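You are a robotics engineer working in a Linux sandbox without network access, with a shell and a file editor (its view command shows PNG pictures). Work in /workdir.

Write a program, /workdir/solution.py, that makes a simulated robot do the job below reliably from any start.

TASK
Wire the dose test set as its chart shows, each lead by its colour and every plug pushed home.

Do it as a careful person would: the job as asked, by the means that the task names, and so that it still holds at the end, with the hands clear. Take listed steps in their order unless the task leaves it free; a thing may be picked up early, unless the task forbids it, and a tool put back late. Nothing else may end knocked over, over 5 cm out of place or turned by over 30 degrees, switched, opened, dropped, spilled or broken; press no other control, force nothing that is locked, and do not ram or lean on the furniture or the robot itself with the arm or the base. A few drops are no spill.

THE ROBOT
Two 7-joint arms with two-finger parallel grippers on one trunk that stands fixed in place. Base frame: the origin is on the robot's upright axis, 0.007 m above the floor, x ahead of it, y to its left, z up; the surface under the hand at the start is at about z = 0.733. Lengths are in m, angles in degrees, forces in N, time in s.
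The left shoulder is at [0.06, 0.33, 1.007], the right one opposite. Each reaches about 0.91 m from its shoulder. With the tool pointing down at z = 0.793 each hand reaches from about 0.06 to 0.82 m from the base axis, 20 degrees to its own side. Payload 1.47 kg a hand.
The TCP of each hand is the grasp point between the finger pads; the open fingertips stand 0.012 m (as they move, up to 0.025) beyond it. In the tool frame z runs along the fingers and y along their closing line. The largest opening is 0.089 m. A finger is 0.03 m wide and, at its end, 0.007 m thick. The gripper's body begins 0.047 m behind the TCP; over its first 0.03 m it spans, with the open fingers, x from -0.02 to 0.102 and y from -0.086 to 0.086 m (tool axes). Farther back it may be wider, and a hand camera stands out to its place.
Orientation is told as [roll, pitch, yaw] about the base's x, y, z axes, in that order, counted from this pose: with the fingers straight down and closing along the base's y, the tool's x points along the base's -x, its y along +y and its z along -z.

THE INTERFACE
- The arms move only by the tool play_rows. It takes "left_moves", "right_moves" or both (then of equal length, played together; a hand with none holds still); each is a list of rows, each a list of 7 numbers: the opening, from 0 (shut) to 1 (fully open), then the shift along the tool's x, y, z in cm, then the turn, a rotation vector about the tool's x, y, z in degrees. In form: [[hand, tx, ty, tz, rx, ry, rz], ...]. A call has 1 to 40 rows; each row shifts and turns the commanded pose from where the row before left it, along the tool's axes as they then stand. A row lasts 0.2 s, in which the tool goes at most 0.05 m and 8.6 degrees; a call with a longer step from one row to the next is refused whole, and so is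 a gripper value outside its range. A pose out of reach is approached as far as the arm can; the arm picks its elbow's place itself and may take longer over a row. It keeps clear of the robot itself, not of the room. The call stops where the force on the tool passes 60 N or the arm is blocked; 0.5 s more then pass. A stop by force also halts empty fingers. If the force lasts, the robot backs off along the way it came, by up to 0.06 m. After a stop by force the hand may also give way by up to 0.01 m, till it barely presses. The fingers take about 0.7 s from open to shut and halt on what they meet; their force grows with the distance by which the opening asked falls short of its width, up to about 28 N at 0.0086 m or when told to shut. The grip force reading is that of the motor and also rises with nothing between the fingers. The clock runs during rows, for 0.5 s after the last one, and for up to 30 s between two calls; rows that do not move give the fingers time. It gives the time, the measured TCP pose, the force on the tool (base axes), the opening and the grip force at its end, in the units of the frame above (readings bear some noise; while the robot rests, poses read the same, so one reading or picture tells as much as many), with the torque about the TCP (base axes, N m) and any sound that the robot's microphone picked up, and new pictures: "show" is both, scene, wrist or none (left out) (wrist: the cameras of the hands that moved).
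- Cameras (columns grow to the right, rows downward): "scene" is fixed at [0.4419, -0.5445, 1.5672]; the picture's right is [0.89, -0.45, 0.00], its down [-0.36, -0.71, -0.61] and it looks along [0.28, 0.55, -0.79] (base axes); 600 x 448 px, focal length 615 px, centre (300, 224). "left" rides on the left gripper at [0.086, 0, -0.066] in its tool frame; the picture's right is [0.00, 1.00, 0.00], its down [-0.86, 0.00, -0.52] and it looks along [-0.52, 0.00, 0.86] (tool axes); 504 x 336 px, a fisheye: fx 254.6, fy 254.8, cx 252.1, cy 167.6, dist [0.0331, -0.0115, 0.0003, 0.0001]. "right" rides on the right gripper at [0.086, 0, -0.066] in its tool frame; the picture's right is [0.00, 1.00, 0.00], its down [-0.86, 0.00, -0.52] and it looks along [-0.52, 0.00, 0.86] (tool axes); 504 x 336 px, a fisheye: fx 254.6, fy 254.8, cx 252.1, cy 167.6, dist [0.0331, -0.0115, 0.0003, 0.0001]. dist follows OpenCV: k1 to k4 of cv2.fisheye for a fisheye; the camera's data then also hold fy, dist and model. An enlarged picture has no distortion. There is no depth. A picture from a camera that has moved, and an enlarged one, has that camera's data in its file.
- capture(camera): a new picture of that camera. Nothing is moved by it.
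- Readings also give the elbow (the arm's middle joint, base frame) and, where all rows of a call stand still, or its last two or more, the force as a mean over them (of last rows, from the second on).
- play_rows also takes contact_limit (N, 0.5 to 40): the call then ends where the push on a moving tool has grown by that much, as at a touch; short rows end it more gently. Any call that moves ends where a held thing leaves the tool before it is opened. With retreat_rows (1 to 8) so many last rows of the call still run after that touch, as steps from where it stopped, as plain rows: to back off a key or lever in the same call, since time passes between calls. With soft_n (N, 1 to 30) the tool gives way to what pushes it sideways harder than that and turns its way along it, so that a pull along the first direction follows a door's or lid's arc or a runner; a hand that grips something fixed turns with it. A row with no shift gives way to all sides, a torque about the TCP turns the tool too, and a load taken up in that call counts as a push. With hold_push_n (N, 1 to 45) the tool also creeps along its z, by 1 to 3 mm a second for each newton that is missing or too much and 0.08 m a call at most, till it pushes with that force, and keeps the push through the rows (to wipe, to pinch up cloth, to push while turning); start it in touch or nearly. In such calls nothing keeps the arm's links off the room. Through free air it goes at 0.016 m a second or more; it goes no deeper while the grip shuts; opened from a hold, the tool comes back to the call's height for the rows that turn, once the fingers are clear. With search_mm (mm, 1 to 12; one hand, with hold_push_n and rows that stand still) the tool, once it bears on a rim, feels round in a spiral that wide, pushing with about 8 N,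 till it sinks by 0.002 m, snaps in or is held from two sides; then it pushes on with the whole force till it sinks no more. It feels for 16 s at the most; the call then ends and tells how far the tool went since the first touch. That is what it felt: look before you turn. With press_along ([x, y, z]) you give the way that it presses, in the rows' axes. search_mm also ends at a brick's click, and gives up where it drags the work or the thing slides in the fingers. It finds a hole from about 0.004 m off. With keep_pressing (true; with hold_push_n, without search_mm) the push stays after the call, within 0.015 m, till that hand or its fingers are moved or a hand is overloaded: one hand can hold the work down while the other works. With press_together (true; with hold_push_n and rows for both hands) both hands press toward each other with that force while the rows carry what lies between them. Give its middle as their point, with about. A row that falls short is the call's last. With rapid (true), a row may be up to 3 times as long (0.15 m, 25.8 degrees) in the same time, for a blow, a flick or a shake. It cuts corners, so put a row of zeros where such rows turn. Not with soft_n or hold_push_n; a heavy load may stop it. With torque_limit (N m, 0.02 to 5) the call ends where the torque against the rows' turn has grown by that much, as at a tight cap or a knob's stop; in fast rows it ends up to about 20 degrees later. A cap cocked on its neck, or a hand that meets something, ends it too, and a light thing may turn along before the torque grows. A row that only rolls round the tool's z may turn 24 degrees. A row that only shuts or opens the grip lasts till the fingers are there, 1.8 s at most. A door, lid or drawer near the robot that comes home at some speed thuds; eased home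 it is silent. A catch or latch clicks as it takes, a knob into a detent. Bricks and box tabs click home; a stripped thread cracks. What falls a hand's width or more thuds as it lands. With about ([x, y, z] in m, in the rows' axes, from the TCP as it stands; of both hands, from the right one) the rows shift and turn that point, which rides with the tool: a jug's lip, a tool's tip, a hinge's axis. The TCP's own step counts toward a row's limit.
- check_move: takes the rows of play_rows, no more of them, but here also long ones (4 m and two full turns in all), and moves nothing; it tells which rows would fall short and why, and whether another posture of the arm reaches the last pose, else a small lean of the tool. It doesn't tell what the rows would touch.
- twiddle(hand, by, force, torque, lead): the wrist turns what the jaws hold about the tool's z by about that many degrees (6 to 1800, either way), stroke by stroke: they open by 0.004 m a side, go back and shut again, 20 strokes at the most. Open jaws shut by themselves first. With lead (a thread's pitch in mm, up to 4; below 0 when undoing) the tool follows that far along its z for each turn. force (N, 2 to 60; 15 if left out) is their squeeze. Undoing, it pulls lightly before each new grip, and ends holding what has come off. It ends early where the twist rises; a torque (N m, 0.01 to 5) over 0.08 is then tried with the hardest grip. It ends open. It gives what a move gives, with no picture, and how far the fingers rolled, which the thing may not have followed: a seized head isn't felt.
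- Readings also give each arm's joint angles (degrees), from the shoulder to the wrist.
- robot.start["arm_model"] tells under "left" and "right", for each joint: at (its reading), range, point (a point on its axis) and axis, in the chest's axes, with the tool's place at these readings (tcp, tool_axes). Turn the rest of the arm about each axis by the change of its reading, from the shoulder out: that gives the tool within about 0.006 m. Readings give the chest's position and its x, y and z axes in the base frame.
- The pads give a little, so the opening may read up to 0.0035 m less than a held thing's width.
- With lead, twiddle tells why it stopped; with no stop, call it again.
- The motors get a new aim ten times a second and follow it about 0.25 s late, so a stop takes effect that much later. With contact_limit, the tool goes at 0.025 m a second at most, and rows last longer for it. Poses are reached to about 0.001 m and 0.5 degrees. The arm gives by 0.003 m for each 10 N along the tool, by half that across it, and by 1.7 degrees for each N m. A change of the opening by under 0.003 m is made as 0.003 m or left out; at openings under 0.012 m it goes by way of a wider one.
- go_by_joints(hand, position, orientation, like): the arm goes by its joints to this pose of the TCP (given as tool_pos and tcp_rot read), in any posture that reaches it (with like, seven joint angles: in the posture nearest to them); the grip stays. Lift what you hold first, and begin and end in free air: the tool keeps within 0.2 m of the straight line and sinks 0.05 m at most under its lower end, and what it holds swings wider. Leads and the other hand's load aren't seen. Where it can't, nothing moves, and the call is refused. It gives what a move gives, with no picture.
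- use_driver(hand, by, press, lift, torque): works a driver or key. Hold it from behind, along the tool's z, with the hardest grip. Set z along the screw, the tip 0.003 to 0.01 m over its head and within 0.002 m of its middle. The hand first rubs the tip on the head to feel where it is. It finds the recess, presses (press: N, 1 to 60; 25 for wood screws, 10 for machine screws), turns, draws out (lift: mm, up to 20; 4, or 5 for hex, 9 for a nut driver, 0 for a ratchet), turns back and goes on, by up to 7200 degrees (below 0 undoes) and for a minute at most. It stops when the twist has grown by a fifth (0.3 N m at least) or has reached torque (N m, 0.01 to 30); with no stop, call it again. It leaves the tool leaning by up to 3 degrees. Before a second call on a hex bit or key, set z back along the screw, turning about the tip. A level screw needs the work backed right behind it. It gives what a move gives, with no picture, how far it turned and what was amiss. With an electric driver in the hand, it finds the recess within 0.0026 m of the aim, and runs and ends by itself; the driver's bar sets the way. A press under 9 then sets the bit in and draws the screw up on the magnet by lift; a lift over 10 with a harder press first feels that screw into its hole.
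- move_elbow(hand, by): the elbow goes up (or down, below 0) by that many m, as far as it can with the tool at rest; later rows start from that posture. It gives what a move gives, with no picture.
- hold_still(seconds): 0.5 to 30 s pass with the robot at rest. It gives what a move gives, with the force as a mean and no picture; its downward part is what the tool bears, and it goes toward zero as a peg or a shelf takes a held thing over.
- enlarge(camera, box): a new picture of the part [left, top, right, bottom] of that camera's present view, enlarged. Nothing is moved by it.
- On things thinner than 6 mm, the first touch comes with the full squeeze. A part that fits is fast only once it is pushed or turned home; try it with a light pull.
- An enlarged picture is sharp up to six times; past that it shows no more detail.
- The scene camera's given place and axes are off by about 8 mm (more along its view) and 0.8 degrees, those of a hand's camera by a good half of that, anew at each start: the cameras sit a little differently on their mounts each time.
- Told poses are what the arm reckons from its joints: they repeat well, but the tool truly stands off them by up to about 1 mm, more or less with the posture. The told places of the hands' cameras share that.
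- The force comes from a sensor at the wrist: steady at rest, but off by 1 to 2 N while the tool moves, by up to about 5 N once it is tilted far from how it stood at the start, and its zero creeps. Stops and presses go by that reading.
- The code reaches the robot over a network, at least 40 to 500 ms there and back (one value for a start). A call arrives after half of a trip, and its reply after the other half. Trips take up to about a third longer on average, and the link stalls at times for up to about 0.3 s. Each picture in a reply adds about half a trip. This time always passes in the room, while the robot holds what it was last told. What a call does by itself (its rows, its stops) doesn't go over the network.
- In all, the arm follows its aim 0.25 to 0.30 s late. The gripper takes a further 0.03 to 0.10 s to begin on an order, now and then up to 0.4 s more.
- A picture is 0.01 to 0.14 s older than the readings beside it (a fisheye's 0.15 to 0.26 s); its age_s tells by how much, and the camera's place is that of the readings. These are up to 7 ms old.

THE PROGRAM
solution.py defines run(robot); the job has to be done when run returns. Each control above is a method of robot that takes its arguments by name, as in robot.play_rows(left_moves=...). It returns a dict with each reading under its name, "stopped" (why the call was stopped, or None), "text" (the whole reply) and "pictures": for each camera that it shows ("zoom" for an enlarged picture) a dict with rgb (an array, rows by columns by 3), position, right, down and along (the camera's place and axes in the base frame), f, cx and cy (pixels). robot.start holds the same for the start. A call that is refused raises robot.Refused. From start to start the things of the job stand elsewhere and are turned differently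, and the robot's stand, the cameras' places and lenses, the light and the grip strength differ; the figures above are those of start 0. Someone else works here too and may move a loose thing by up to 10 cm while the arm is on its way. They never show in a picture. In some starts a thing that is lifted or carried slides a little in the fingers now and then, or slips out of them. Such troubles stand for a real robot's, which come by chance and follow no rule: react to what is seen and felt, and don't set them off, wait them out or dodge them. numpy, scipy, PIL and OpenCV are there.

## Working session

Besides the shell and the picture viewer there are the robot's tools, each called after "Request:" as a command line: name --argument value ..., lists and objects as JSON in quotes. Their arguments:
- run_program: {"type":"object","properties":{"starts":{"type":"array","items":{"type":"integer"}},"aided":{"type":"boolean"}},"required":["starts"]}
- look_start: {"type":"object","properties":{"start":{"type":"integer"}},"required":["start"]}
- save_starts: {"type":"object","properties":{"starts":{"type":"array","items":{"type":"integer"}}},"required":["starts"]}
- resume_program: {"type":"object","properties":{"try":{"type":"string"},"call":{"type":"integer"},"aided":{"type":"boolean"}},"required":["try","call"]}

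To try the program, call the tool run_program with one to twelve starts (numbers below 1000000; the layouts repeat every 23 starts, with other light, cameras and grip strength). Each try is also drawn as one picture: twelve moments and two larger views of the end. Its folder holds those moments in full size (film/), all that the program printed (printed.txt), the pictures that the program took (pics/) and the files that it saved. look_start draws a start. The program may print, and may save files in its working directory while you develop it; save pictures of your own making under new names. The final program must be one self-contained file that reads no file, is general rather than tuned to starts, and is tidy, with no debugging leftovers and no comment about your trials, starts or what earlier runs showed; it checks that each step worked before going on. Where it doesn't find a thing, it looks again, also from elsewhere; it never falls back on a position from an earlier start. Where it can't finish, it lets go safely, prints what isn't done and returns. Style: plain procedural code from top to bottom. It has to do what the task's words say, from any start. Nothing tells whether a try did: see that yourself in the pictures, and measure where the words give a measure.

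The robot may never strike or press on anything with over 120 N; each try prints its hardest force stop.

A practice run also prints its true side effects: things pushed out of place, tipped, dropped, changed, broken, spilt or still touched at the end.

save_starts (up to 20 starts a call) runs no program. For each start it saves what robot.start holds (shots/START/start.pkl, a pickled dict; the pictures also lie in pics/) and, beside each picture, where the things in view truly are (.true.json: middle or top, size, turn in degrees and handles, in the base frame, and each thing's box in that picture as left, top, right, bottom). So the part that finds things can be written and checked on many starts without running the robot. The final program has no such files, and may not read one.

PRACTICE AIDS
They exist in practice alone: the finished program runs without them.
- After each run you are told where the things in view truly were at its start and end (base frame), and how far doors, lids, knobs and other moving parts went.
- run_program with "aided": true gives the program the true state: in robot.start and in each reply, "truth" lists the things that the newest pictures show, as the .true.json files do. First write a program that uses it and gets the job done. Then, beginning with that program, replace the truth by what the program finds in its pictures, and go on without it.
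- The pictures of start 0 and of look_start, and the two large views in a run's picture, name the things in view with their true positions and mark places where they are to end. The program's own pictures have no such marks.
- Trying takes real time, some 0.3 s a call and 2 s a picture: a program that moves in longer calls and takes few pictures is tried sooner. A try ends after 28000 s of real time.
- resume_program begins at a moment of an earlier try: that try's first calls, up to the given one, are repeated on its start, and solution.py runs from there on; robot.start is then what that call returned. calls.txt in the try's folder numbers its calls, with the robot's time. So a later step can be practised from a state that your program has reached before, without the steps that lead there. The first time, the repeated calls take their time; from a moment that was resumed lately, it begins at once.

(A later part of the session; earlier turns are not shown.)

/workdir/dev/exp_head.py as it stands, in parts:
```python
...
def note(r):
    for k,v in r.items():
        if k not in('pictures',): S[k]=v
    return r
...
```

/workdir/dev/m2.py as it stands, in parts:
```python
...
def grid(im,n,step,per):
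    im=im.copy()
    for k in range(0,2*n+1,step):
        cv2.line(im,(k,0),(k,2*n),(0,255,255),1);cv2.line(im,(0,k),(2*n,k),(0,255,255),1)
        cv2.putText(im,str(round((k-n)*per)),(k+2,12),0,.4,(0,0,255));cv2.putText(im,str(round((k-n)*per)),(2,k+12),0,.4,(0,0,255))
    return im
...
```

View /workdir/view/a.png

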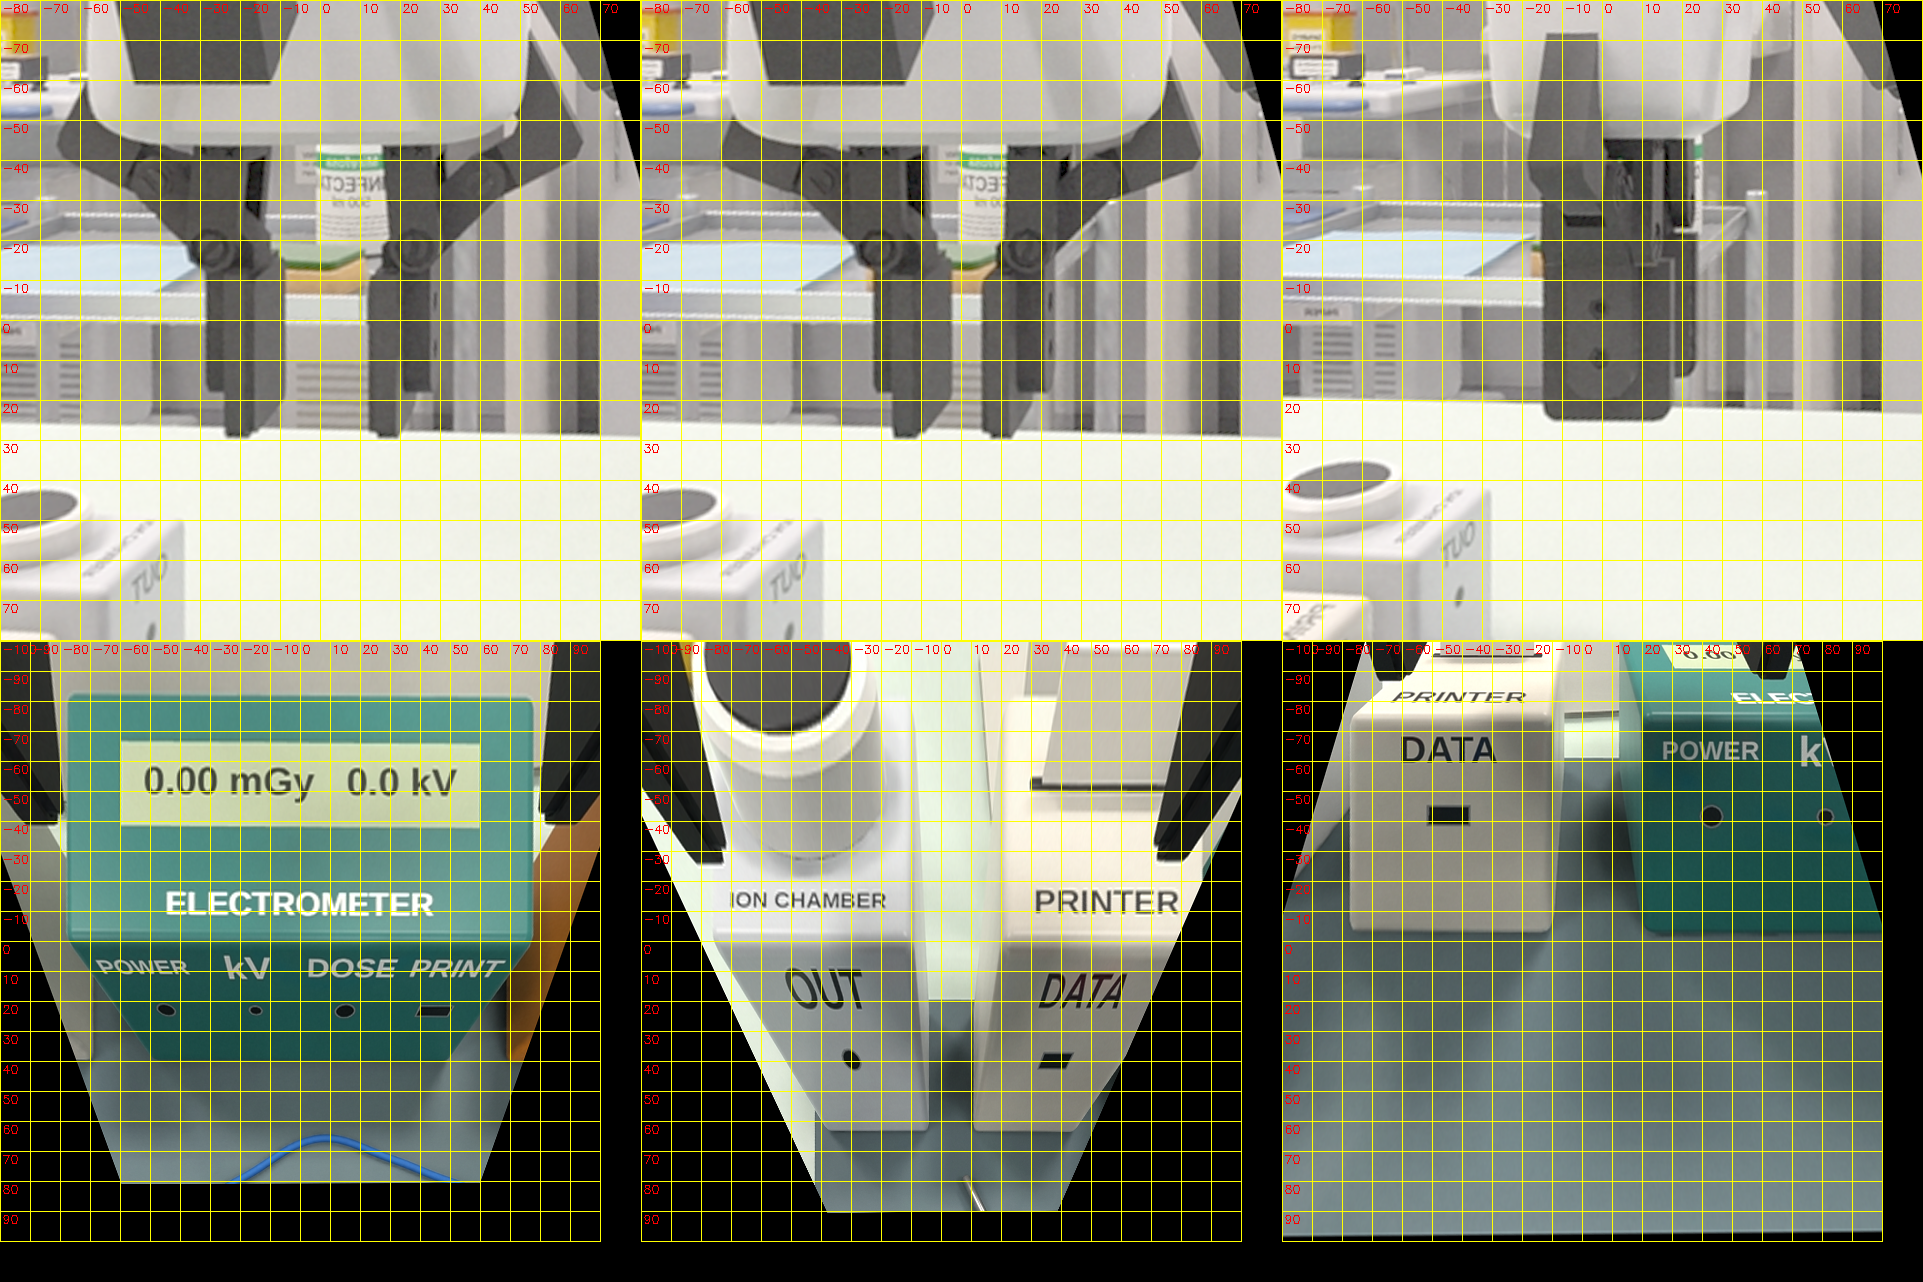

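```bash
cd /workdir; mkdir -p src; cat > src/00_head.py <<'E'
"""Wire the dose test set: four leads, eight plugs, each pushed home in its socket.

The set is found in the pictures, and each hand's camera is calibrated on its sockets.
Then, plug by plug: look over the mat, take a plug that the fingers can get at, see how
it sits in the fingers, line it up with its socket and push until it snaps in.

Poses are 4 x 4 matrices; lengths are in m and angles in degrees.
Set frame: origin on the mat below the middle of the box fronts, x into the boxes, z up.
Plug frame: origin in the middle of the body's front face, x along the pin.
"""
import cv2
import numpy as np
from scipy import ndimage
from scipy.optimize import least_squares
from scipy.spatial.transform import Rotation

HANDS = {"left": 1, "right": -1}
OTHER = {"left": "right", "right": "left"}

# The wiring of the chart: each socket, its lead's colour and its place along the row.
# Sizes of the set and its plugs are nominal; their common scale is measured.
SOCKETS = {
    "ion chamber OUT": ("blue", 0.235),
    "printer DATA": ("white", 0.1391),
    "electrometer POWER": ("red", 0.05474),
    "electrometer kV": ("yellow", 0.01824),
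    "electrometer DOSE": ("blue", -0.01824),
    "electrometer PRINT": ("white", -0.05474),
    "kV sensor OUT": ("yellow", -0.1391),
    "battery OUT": ("red", -0.235),
}
SOCKET_HEIGHT, LABEL_HEIGHT = 0.0398, 0.061
HOLE = {"blue": (0.0034,), "red": (0.003,), "yellow": (0.002,), "white": (0.0062, 0.0026)}
PIN = {"blue": 0.0287, "red": 0.0082, "yellow": 0.0127, "white": 0.0082}
BODY_LENGTH, SLEEVE_LENGTH, CORD_LENGTH = 0.03, 0.009, 0.38
HALF_WIDTH = {"blue": 0.0067, "red": 0.0067, "yellow": 0.0067, "white": 0.0086}
HALF_HEIGHT = {"blue": 0.0067, "red": 0.0067, "yellow": 0.0067, "white": 0.0058}

# Boxes: middle along the row, half width, rough colour of the front and of the top.
BOXES = [
    (0.235, 0.034, (150, 150, 160), (205, 205, 215)),
    (0.139, 0.034, (155, 150, 145), (210, 205, 200)),
    (0.0, 0.075, (25, 80, 78), (60, 130, 125)),
    (-0.139, 0.034, (140, 80, 25), (170, 115, 55)),
    (-0.235, 0.034, (40, 40, 45), (85, 80, 70)),
]
BOX_DEPTH, BOX_HEIGHT = 0.08, 0.073
MAT_NEAR, MAT_HALF, MAT_THICKNESS = -0.235, 0.278, 0.008
MAT_COLOUR, TABLE_COLOUR = (88, 102, 110), (185, 200, 190)
ROUGH_MAT_Z = 0.747

FULL_OPENING, FINGER_REACH, FINGER_HALF = 0.089, 0.025, 0.015
TOOL_DOWN = np.diag([-1.0, 1.0, -1.0, 1.0])


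# ---------------------------------------------------------------- geometry

def pose(position=(0, 0, 0), yaw=0.0, pitch=0.0, roll=0.0):
    matrix = np.eye(4)
    matrix[:3, :3] = Rotation.from_euler("xyz", [roll, pitch, yaw], degrees=True).as_matrix()
    matrix[:3, 3] = position
    return matrix


def tool_pose(position, yaw=0.0, lean=0.0, roll=0.0):
    """A hand that faces along yaw, its fingers leaning forward from straight down."""
    return pose(position, yaw, -lean, roll) @ TOOL_DOWN


def inverse(matrix):
    return np.linalg.inv(matrix)


def apply(matrix, points):
    return np.asarray(points, float) @ matrix[:3, :3].T + matrix[:3, 3]


def shifted(matrix, by):
    return pose(by) @ matrix


def angles(matrix):
    """Yaw, pitch and roll of a pose."""
    return Rotation.from_matrix(matrix[:3, :3]).as_euler("xyz", degrees=True)[::-1]


def wrap(angle, period=360.0):
    return (angle + period / 2) % period - period / 2


def lattice(*axes):
    return np.stack(np.meshgrid(*axes, indexing="ij"), -1).astype(float)


# ---------------------------------------------------------------- pictures

def as_view(picture):
    """A picture with its camera's told pose in the base frame."""
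    camera = np.eye(4)
    axes = np.column_stack([picture["right"], picture["down"], picture["along"]])
    camera[:3, :3] = Rotation.from_matrix(axes).as_matrix()
    camera[:3, 3] = picture["position"]
    return dict(picture, told=camera, camera=camera)


def project(view, points):
    local = apply(inverse(view["camera"]), points)
    flat = local[..., :2] / np.maximum(local[..., 2:], 1e-3)
    if view.get("model") == "fisheye":
        radius = np.maximum(np.linalg.norm(flat, axis=-1, keepdims=True), 1e-9)
        angle = np.arctan(radius)
        bend = 1 + sum(k * angle ** (2 * i + 2) for i, k in enumerate(view["dist"]))
        flat = flat * angle * bend / radius
    return flat * view["f"] + [view["cx"], view["cy"]]


def in_picture(view, pixels, margin=0):
    height, width = view["rgb"].shape[:2]
    return np.all((pixels >= margin) & (pixels <= np.array([width, height]) - 1 - margin), -1)


def sample(image, pixels):
    """The image's values at a two-dimensional array of pixel places."""
    return cv2.remap(np.asarray(image, np.float32), pixels.astype(np.float32), None,
                     cv2.INTER_LINEAR, borderMode=cv2.BORDER_REPLICATE)


def peak(values):
    """Row and column of the highest value, to a fraction; None if that is on the border."""
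    row, column = np.unravel_index(values.argmax(), values.shape)
    if not (0 < row < values.shape[0] - 1 and 0 < column < values.shape[1] - 1):
        return None
    lines = values[row - 1:row + 2, column], values[row, column - 1:column + 2]
    return np.array([row, column]) + [(a - c) / (2 * (a + c - 2 * b) - 1e-12) for a, b, c in lines]
E
cat > src/20_find.py <<'E'


# ---------------------------------------------------------------- finding the set

def set_pattern():
    """Points on and around the set with the colour that each should roughly show."""
    row = np.arange(-0.265, 0.27, 0.02)
    depth = np.arange(MAT_NEAR + 0.015, -0.01, 0.03)
    parts = [(lattice([MAT_NEAR + 0.014, -0.12, -0.012], row, [0]), MAT_COLOUR),
             (lattice(depth, [0.016 - MAT_HALF, MAT_HALF - 0.016], [0]), MAT_COLOUR),
             (lattice(depth, [-0.016 - MAT_HALF, MAT_HALF + 0.016], [0]), TABLE_COLOUR),
             (lattice([MAT_NEAR - 0.012], row, [0]), TABLE_COLOUR)]
    for middle, half, front, top in BOXES:
        across = middle + np.linspace(0.008 - half, half - 0.008, round(half / 0.008))
        parts.append((lattice([0], across, [0.018, 0.045]), front))
        parts.append((lattice([0.015, 0.06], across, [BOX_HEIGHT]), top))
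    points = np.concatenate([grid.reshape(-1, 3) for grid, _ in parts])
    colours = np.concatenate([np.tile(colour, (grid.size // 3, 1)) for grid, colour in parts])
    return points, colours


def shades(rgb):
    """Brightness and two colour contrasts, as logarithms: light only adds to them."""
    red, green, blue = np.moveaxis(np.log(np.asarray(rgb, np.float32) + 12), -1, 0)
    return np.stack([(red + green + blue) / 3, red - green, green - blue], -1)


def search_set(views):
    """The pose at which the set's pattern agrees best with the views, or None."""
    points, colours = set_pattern()
    wanted = shades(colours)
    heights, level = np.unique(points[:, 2], return_inverse=True)
    step, corner = 0.004, np.array([0.0, -0.9])
    space = lattice(corner[0] + step * np.arange(300), corner[1] + step * np.arange(450), heights)
    layers = []
    for view in views:
        pixels = project(view, space.reshape(300, -1, 3))
        seen = shades(sample(cv2.GaussianBlur(view["rgb"], (0, 0), 1.5), pixels))
        layers.append((seen.reshape(space.shape), in_picture(view, pixels).reshape(space.shape[:3])))

    def agreement(places, yaw):
        spots = places[:, None] + apply(pose(yaw=yaw), points)[:, :2]
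        row, column = np.moveaxis(np.rint((spots - corner) / step).astype(int), -1, 0)
        total = 0
        for seen, inside in layers:
            weight = inside[row, column, level][..., None].astype(np.float32)
            count = weight.sum(1, keepdims=True) + 1e-3
            a, b = [(c - (c * weight).sum(1, keepdims=True) / count) * weight
                    for c in (seen[row, column, level], wanted)]
            norm = np.sqrt((a * a).sum((1, 2)) * (b * b).sum((1, 2))) + 1e-3
            total = total + (a * b).sum((1, 2)) / norm * np.sqrt(weight.mean((1, 2)))
        return total / len(layers)

    middle, turn, score = np.array([0.66, 0.0]), 0.0, 0.0
    for stride, counts, turn_step in ((0.016, (14, 24, 6), 5.0), (0.004, (5, 5, 5), 1.0)):
        xs, ys, turns = [np.arange(-n, n + 1) for n in counts]
        places = middle + stride * lattice(xs, ys).reshape(-1, 2)
        turns = turn + turn_step * turns
        scores = np.array([agreement(places, yaw) for yaw in turns])
        i, j = np.unravel_index(scores.argmax(), scores.shape)
        middle, turn, score = places[j], turns[i], scores[i, j]
    return pose([*middle, ROUGH_MAT_Z], turn) if score > 0.4 else None
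E
cat > dev/t_find.py <<'E'
import pickle,json,time
exec(open('src/00_head.py').read()+open('src/20_find.py').read().replace('    return pose([*middle','    print(round(score,2),end=" ");return pose([*middle'))
for s in range(23):
    d=pickle.load(open(f'shots/{s}/start.pkl','rb'));T=None
    for c in ['scene','left','right']:
        for t in json.load(open(f'shots/{s}/pics/000_{c}.true.json'))['things']:
            if 'set' in t['name']:T=t
    t0=time.time();F=search_set([as_view(p) for p in d['pictures'].values()])
    print(s,round(time.time()-t0,1),F[:2,3].round(3),angles(F)[0].round(),end=' ')
    if T: k=T['size'][0]/.556;print((apply(F,[-.072*k,0,0])[:2]-T['centre'][:2]).round(3),round(angles(F)[0]-T['yaw']-90),end='')
    print()
E
python3 dev/t_find.py
```

```text
0.31 Traceback (most recent call last):
  File "/workdir/dev/t_find.py", line 9, in <module>
    print(s,round(time.time()-t0,1),F[:2,3].round(3),angles(F)[0].round(),end=' ')
                                    ~^^^^^^
TypeError: 'NoneType' object is not subscriptable
```

```bash
cd /workdir; sed -i 's/score > 0.4/score > 0.0/' src/20_find.py; python3 dev/t_find.py
```

```text
0.31 0 1.4 [0.856 0.404] 25.0 [0.179 0.363] 19
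0.27 1 1.3 [0.736 0.28 ] -3.0 [0.076 0.358] -6
0.24 2 1.3 [0.648 0.368] -29.0 [0.039 0.448] -25
0.32 3 1.3 [0.884 0.336] -5.0 [0.206 0.429] -5
0.21 4 1.3 [0.888 0.12 ] -17.0 
0.27 5 1.4 [ 0.572 -0.268] -23.0 
0.26 6 1.4 [0.792 0.124] 1.0 [ 0.106 -0.007] -3
0.25 7 1.4 [0.884 0.188] 33.0 [0.266 0.209] 36
0.23 8 1.4 [0.684 0.104] -2.0 [0.057 0.047] -4
0.28 9 1.4 [0.704 0.232] -21.0 [0.072 0.208] -24
0.21 10 1.4 [0.736 0.052] 25.0 [ 0.122 -0.072] 17
0.21 11 1.4 [0.9   0.164] 10.0 [ 0.191 -0.011] 5
0.21 12 1.4 [0.676 0.344] 9.0 [0.039 0.265] 6
0.38 13 1.4 [0.9   0.348] 15.0 
0.33 14 1.4 [0.896 0.404] -5.0 
0.29 15 1.3 [0.744 0.196] -1.0 [0.144 0.315] -3
0.19 16 1.3 [0.868 0.132] 2.0 
0.29 17 1.4 [0.56 0.26] 2.0 [-0.032  0.318] 1
0.27 18 1.4 [0.9   0.368] -31.0 
0.23 19 1.4 [0.836 0.348] -8.0 [0.172 0.395] -2
0.22 20 1.4 [0.856 0.396] -16.0 [0.172 0.425] -18
0.29 21 1.4 [0.74  0.036] 34.0 [ 0.038 -0.068] 38
0.28 22 1.4 [0.616 0.188] -29.0 [0.007 0.366] -25
```

```bash
cd /workdir; python3 - <<'E'
s=open('src/20_find.py').read()
s=s.replace("""    space = lattice(corner[0] + step * np.arange(300), corner[1] + step * np.arange(450), heights)
""","""    space = lattice(step * np.arange(300), step * np.arange(450), heights) + [*corner, ROUGH_MAT_Z]
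""").replace('score > 0.0','score > 0.45')
open('src/20_find.py','w').write(s)
E
python3 dev/t_find.py
```

```text
0.64 0 1.4 [0.668 0.012] 7.0 [-0.015 -0.006] 1
0.73 1 1.4 [ 0.66  -0.068] 4.0 [-0.     0.001] 1
0.84 2 1.4 [ 0.62  -0.044] -3.0 [0.003 0.006] 1
0.81 3 1.4 [ 0.688 -0.084] 1.0 [0.01  0.002] 1
0.73 4 1.4 [ 0.688 -0.16 ] 0.0 
0.64 5 1.4 [0.724 0.08 ] 2.0 
0.79 6 1.5 [0.676 0.148] 5.0 [-0.01   0.012] 1
0.79 7 1.4 [ 0.624 -0.056] -2.0 [-0.005  0.005] 1
0.8 8 1.4 [0.62  0.052] 1.0 [-0.007 -0.009] -1
0.8 9 1.5 [0.636 0.056] 4.0 [-0.001  0.001] 1
0.77 10 1.4 [0.612 0.112] 9.0 [-0.007  0.007] 1
0.73 11 1.4 [0.7  0.18] 6.0 [-0.009  0.01 ] 1
0.81 12 1.4 [0.632 0.08 ] 3.0 [-0.006  0.008] 0
0.69 13 1.4 [0.692 0.004] 1.0 
0.73 14 1.4 [0.708 0.06 ] 1.0 
0.76 15 1.4 [ 0.604 -0.124] 1.0 [ 0.004 -0.007] -1
0.71 16 1.4 [0.692 0.156] 4.0 
0.8 17 1.4 [ 0.596 -0.056] 2.0 [0.004 0.002] 1
0.71 18 1.4 [ 0.688 -0.008] -7.0 
0.77 19 1.4 [ 0.652 -0.032] -6.0 [-0.012  0.013] 0
0.77 20 1.3 [ 0.688 -0.004] 2.0 [0.002 0.002] 0
0.78 21 1.4 [0.712 0.068] -3.0 [-0.002  0.008] 1
0.71 22 1.4 [ 0.608 -0.148] -2.0 [-0.01  -0.003] 2
```

```bash
cd /workdir; cat > src/10_move.py <<'E'


# ---------------------------------------------------------------- moving and looking

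def hand_pose(job, hand):
    roll, pitch, yaw = job["now"][hand + "_tcp_rot"]
    return pose(job["now"][hand + "_tool_pos"], yaw, pitch, roll) @ TOOL_DOWN


def hand_force(job, hand):
    return np.array(job["now"][hand + "_contact_force"])


def rows_between(start, goal, grip, step):
    shift = goal[:3, 3] - start[:3, 3]
    turn = Rotation.from_matrix(start[:3, :3].T @ goal[:3, :3]).as_rotvec(degrees=True)
    count = int(np.ceil(max(np.linalg.norm(shift) / step, np.linalg.norm(turn) / 8.0, 1)))
    axes, rows = start[:3, :3], []
    for _ in range(count):
        rows.append([grip, *(100 * shift @ axes / count).tolist(), *(turn / count).tolist()])
        axes = axes @ Rotation.from_rotvec(turn / count, degrees=True).as_matrix()
    return rows


def move_hands(job, paths, step=0.04, **options):
    """Move each hand through its list of poses; False if the move was stopped."""
    rows = {}
    for hand, path in paths.items():
        legs = zip([job["aim"][hand], *path], path)
        rows[hand] = [row for a, b in legs for row in rows_between(a, b, job["grip"][hand], step)]
    length = max(len(own) for own in rows.values()) + 1
    for hand, own in rows.items():
        own += [[job["grip"][hand]] + [0.0] * 6] * (length - len(own))
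    for first in range(0, length, 40):
        moves = {hand + "_moves": own[first:first + 40] for hand, own in rows.items()}
        job["now"] = job["robot"].play_rows(**moves, **options)
        if job["now"]["stopped"]:
            break
    for hand, path in paths.items():
        reached = hand_pose(job, hand)
        short = np.linalg.norm(reached[:3, 3] - path[-1][:3, 3]) > 0.004
        job["aim"][hand] = reached if short or job["now"]["stopped"] else path[-1]
    return not job["now"]["stopped"]


def move(job, hand, *path, **options):
    return move_hands(job, {hand: path}, **options)


def nudge(job, hand, by, **options):
    return move(job, hand, shifted(job["aim"][hand], by), **options)


def settle(job, hand, point, goal):
    """Bring a point that rides with the tool onto its goal, by the measured pose."""
    for _ in range(3):
        miss = goal - apply(hand_pose(job, hand), point)
        if np.linalg.norm(miss) < 0.0005:
            break
        nudge(job, hand, np.clip(miss, -0.004, 0.004))
    return np.linalg.norm(goal - apply(hand_pose(job, hand), point)) < 0.002


def set_opening(job, hand, opening):
    job["grip"][hand] = float(min(opening / FULL_OPENING, 1.0))
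    rows = [[job["grip"][hand]] + [0.0] * 6] * 3
    job["now"] = job["robot"].play_rows(**{hand + "_moves": rows})


def look(job, hand, points):
    """An enlarged picture of the given points, with its camera's calibrated pose."""
    lens = dict(job["lens"][hand], camera=hand_pose(job, hand) @ job["mount"][hand] @ job["skew"][hand])
    height, width = lens["rgb"].shape[:2]
    pixels = project(lens, np.reshape(points, (-1, 3)))
    middle = (pixels.min(0) + pixels.max(0)) / 2
    half = int(np.clip(np.ptp(pixels, axis=0).max() / 2, 42, height / 2))
    column, row = np.clip(middle, half, [width - half, height - half]).astype(int).tolist()
    reply = job["robot"].enlarge(camera=hand, box=[column - half, row - half, column + half, row + half])
    view = as_view(reply["pictures"]["zoom"])
    return dict(view, camera=view["told"] @ job["skew"][hand], hand=hand, tool=hand_pose(job, hand),
                opening=job["now"][hand + "_opening"])


def survey_pose(job, hand):
    return job["set"][hand] @ tool_pose([-0.174, 0.15 * HANDS[hand], 0.315])


def rest_pose(job, hand):
    side = HANDS[hand]
    return tool_pose([0.38, side * max(0.3, side * job["set"][hand][1, 3] + 0.38), 1.05])
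E
cat > src/30_cal.py <<'E'


def locate_set(job, pictures):
    """Find the set roughly, if need be looking again from other places."""
    for spot in ([0.42, 0.15, 1.12], [0.34, 0.3, 1.1], [0.5, 0.25, 1.1], None):
        found = search_set([as_view(picture) for picture in pictures.values()])
        if found is not None:
            job["set"] = {hand: found for hand in HANDS}
            return True
        if spot is not None:
            paths = {hand: [tool_pose(np.multiply(spot, [1, side, 1]))] for hand, side in HANDS.items()}
            move_hands(job, paths, show="both")
            pictures = job["now"]["pictures"]
    return False


# ---------------------------------------------------------------- sockets and calibration

def socket_point(job, name, height=SOCKET_HEIGHT):
    return np.array([0.0, SOCKETS[name][1], height]) * job["scale"]


def front_patch(view, frame, middle, half_width, half_height, pitch):
    """Brightness on the plane of the box fronts: rows go along z, columns along y."""
    rows, columns = [np.arange(-round(h / pitch), round(h / pitch) + 1) for h in (half_height, half_width)]
    points = middle + pitch * lattice(rows, columns, [0])[:, :, 0, ::-1]
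    pixels = project(view, apply(frame, points))
    return np.log(sample(view["rgb"], pixels).mean(2) + 10), in_picture(view, pixels).all()


def patch_point(middle, shape, place, pitch):
    row, column = (np.asarray(place) - (np.array(shape) - 1) / 2) * pitch
    return middle + [0, column, row]


def hole_contrasts(patch, colour, pitch):
    """How much darker a hole of this kind is, at each place, than its rim and than the panel."""
    up, across = np.abs(np.moveaxis(pitch * lattice(np.arange(-24, 25), np.arange(-36, 37)), -1, 0))
    size = HOLE[colour]
    outside = np.hypot(up, across) - size[0] if len(size) == 1 else np.maximum(across - size[0], up - size[1])

    def band(inner, outer):
        mask = np.clip(0.5 + (outer - outside) / pitch, 0, 1) - np.clip(0.5 + (inner - outside) / pitch, 0, 1)
        return cv2.filter2D(patch, -1, (mask / mask.sum()).astype(np.float32))

    hole = band(-0.0016, 0)
    return band(0, 0.0008) - hole, band(0.0013, 0.0025) - hole


def find_socket(job, view, frame, name, reach):
    """Where a socket shows on the box fronts (set frame), near its expected place, or None."""
    pitch, middle = 0.00025, socket_point(job, name)
    if not in_picture(view, project(view, apply(frame, middle)), 25):
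        return None
    patch, _ = front_patch(view, frame, middle, reach + 0.01, reach + 0.01, pitch)
    rim, panel = [c[40:-40, 40:-40] for c in hole_contrasts(patch, SOCKETS[name][0], pitch / job["scale"])]
    rim = np.where(ndimage.maximum_filter(panel, 5) > 0.06, rim, 0)
    place = peak(rim)
    if place is None or rim.max() < 0.2:
        return None
    return patch_point(middle, rim.shape, place, pitch)


def align_to_electrometer(job, view):
    """Shift the rough set frame onto the electrometer's row of four sockets."""
    hand, pitch, middle = view["hand"], 0.0003, np.array([0, 0, SOCKET_HEIGHT])
    patch, _ = front_patch(view, job["set"][hand], middle, 0.11, 0.05, pitch)
    holes = [(np.sqrt(np.clip(np.minimum(*hole_contrasts(patch, colour, pitch)), 0, 0.5)), along / pitch)
             for name, (colour, along) in SOCKETS.items() if name.startswith("electrometer")]
    best = (0.0, None, None)
    for scale in np.arange(0.8, 1.2, 0.008):
        for slope in np.arange(-0.08, 0.081, 0.008):
            each = [np.roll(hole, (-round(along * slope), -round(along * scale)), (0, 1))[:, 220:-220]
                    for hole, along in holes]
            row = (np.mean(each, 0) + np.min(each, 0)) / 2
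            if row.max() > best[0]:
                place = np.unravel_index(row.argmax(), row.shape)
                best = (row.max(), scale, patch_point(middle, row.shape, place, pitch))
    score, scale, found = best
    if score < 0.3:
        return None
    return job["set"][hand] @ pose(found - scale * middle), scale


def fit_set_and_camera(job, hand, sightings):
    """Fit the set's pose and scale and the camera's offset on its mount; gives the error in pixels."""
    rough = job["set"][hand]
    spread = np.array([0.005] * 3 + [0.5] * 3 + [0.03] * 3 + [5.0, 0.05])

    def unpack(x):
        x = x * spread
        return pose(x[:3], *x[3:6]), rough @ pose(x[6:9], x[9]), 1 + x[10]

    def misses(x):
        skew, frame, scale = unpack(x)
        return np.concatenate([
            project(dict(view, camera=view["told"] @ skew), apply(frame, scale * point)) - pixel
            for view, point, pixel in sightings])

    fit = least_squares(lambda x: np.r_[misses(x), 0.5 * x], np.zeros(11), loss="soft_l1")
    job["skew"][hand], job["set"][hand], job["scale"] = unpack(fit.x)
    return np.median(np.abs(misses(fit.x)))


def calibrate(job, hand):
    """See the sockets from several sides, and keep the look of their labels."""
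    side, views, sightings = HANDS[hand], [], []
    for along, distance, lean, yaw in ((0, 0.25, 30, 0), (0.02, 0.19, 20, -25), (0.08, 0.2, 45, 10),
                                       (0.185, 0.19, 25, 0), (0.17, 0.2, 10, 45)):
        target = np.array([0, side * along, 0.048])
        stance = tool_pose([0, 0, 0], side * yaw, lean)
        stance = job["set"][hand] @ shifted(stance, target - apply(stance @ job["mount"][hand], [0, 0, distance]))
        move_hands(job, {hand: [stance], OTHER[hand]: [rest_pose(job, OTHER[hand])]})
        view = look(job, hand, apply(job["set"][hand], target + lattice([0], [-0.1, 0.1], [-0.03, 0.03])))
        if not views:
            aligned = align_to_electrometer(job, view)
            if aligned is None:
                return False
            job["set"][hand], job["scale"] = aligned
        frame, near = job["set"][hand], [n for n in SOCKETS if abs(SOCKETS[n][1] - target[1]) < 0.09]
        for name in near:
            found = find_socket(job, view, frame, name, 0.009)
            if found is not None:
                nominal = socket_point(job, name) / job["scale"]
                sightings.append((view, nominal, project(view, apply(frame, found))))
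        if len(sightings) < 3:
            return False
        views.append((view, near))
        error = fit_set_and_camera(job, hand, sightings)
    job["labels"][hand] = {}
    for view, near in views:
        view = dict(view, camera=view["told"] @ job["skew"][hand])
        for name in near:
            middle = socket_point(job, name, LABEL_HEIGHT)
            label, whole = front_patch(view, job["set"][hand], middle, 0.02, 0.008, 0.0005)
            if whole:
                job["labels"][hand].setdefault(name, label)
    return len(sightings) >= 11 and error < 1.0


def track_set(job, view, reach=0.014):
    """The set's pose as the labels over the sockets show it in this view, or None."""
    frame, pitch, pairs = job["set"][view["hand"]], 0.0005, []

    def strokes(patch):
        return cv2.GaussianBlur(patch, (0, 0), 1.2) - cv2.GaussianBlur(patch, (0, 0), 6, sigmaY=1.2)

    for name, label in job["labels"][view["hand"]].items():
        middle = socket_point(job, name, LABEL_HEIGHT)
        if not front_patch(view, frame, middle, 0.02, 0.008, 0.004)[1]:
            continue
        patch, _ = front_patch(view, frame, middle, 0.02 + reach, 0.008 + reach, pitch)
        match = cv2.matchTemplate(strokes(patch), strokes(label), cv2.TM_CCOEFF_NORMED)
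        place = peak(match)
        if place is not None and match.max() > 0.6:
            pairs.append((middle, project(view, apply(frame, patch_point(middle, match.shape, place, pitch)))))
    if not pairs:
        return None
    points, pixels = [np.array(part) for part in zip(*pairs)]

    def moved(x):
        return frame @ pose([0.005 * x[0], 0.005 * x[1], 0], x[2])

    def misses(x):
        return (project(view, apply(moved(x), points)) - pixels).ravel()

    fit = least_squares(lambda x: np.r_[misses(x), 0.3 * x], np.zeros(3), loss="soft_l1")
    return moved(fit.x) if np.median(np.abs(misses(fit.x))) < 1.5 else None
E
cat > dev/debug_tail.py <<'E'


# ---- development wrapper
import pickle as _pickle, time as _time, traceback as _tb
_run = run
class _Spy:
    def __init__(self, robot):
        self._r = robot; self.start = robot.start; self.Refused = robot.Refused; self.log = [("start", {}, robot.start)]
    def __getattr__(self, name):
        def call(**kw):
            r = getattr(self._r, name)(**kw)
            self.log.append((name, kw, r))
            return r
        return call
def run(robot):
    global SPY
    SPY = spy = _Spy(robot); t = _time.time(); c = _time.process_time()
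    np.set_printoptions(precision=2, suppress=True, linewidth=200)
    try:
        _run(spy)
    finally:
        _pickle.dump((spy.log, DBG), open("log.pkl", "wb"))
        open("debug.txt", "w").write("\n".join(TXT) + "\nreal %.0f cpu %.0f\n" % (_time.time() - t, _time.process_time() - c))
DBG, TXT = [], []
def dbg(*a, **data):
    n = len(SPY.log) - 1
    TXT.append("[%d] " % n + " ".join(str(round(x, 3)) if isinstance(x, (float, np.floating)) else str(x) for x in a))
    if data:
        DBG.append((n, a[0], _pickle.loads(_pickle.dumps({k: ({q: w for q, w in v.items() if q not in ("robot", "lens", "now")} if k == "job" else v) for k, v in data.items()}))))
E
cat > dev/collect.py <<'E'


def run(robot):
    job = {"robot": robot, "now": robot.start, "scale": 1.0, "labels": {}}
    job["aim"] = {hand: hand_pose(job, hand) for hand in HANDS}
    job["grip"] = {hand: 1.0 for hand in HANDS}
    job["lens"] = {hand: as_view(robot.start["pictures"][hand]) for hand in HANDS}
    job["mount"] = {hand: inverse(job["aim"][hand]) @ job["lens"][hand]["told"] for hand in HANDS}
    job["skew"] = {hand: np.eye(4) for hand in HANDS}
    locate_set(job, robot.start["pictures"])
    for hand in HANDS:
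        ok = calibrate(job, hand)
        print(hand, ok, job["set"][hand][:3, 3] * 1000, angles(job["set"][hand])[:1], round(job["scale"], 4), job["skew"][hand][:3, 3] * 1000, angles(job["skew"][hand]), len(job["labels"][hand]))
    move_hands(job, {hand: [survey_pose(job, hand)] for hand in HANDS})
    for hand, side in HANDS.items():
        view = look(job, hand, apply(job["set"][hand], lattice([-0.3, 0.07], [-0.04 * side, 0.35 * side], [0])))
        f = track_set(job, view)
        print(None if f is None else ((inverse(job["set"][hand]) @ f)[:3, 3] * 1000, angles(inverse(job["set"][hand]) @ f)[:1]))
        dbg("survey", view=view, job=job)
E
cat src/00_head.py src/10_move.py src/20_find.py src/30_cal.py dev/collect.py dev/debug_tail.py > solution.py
```

```text
(no output)
```

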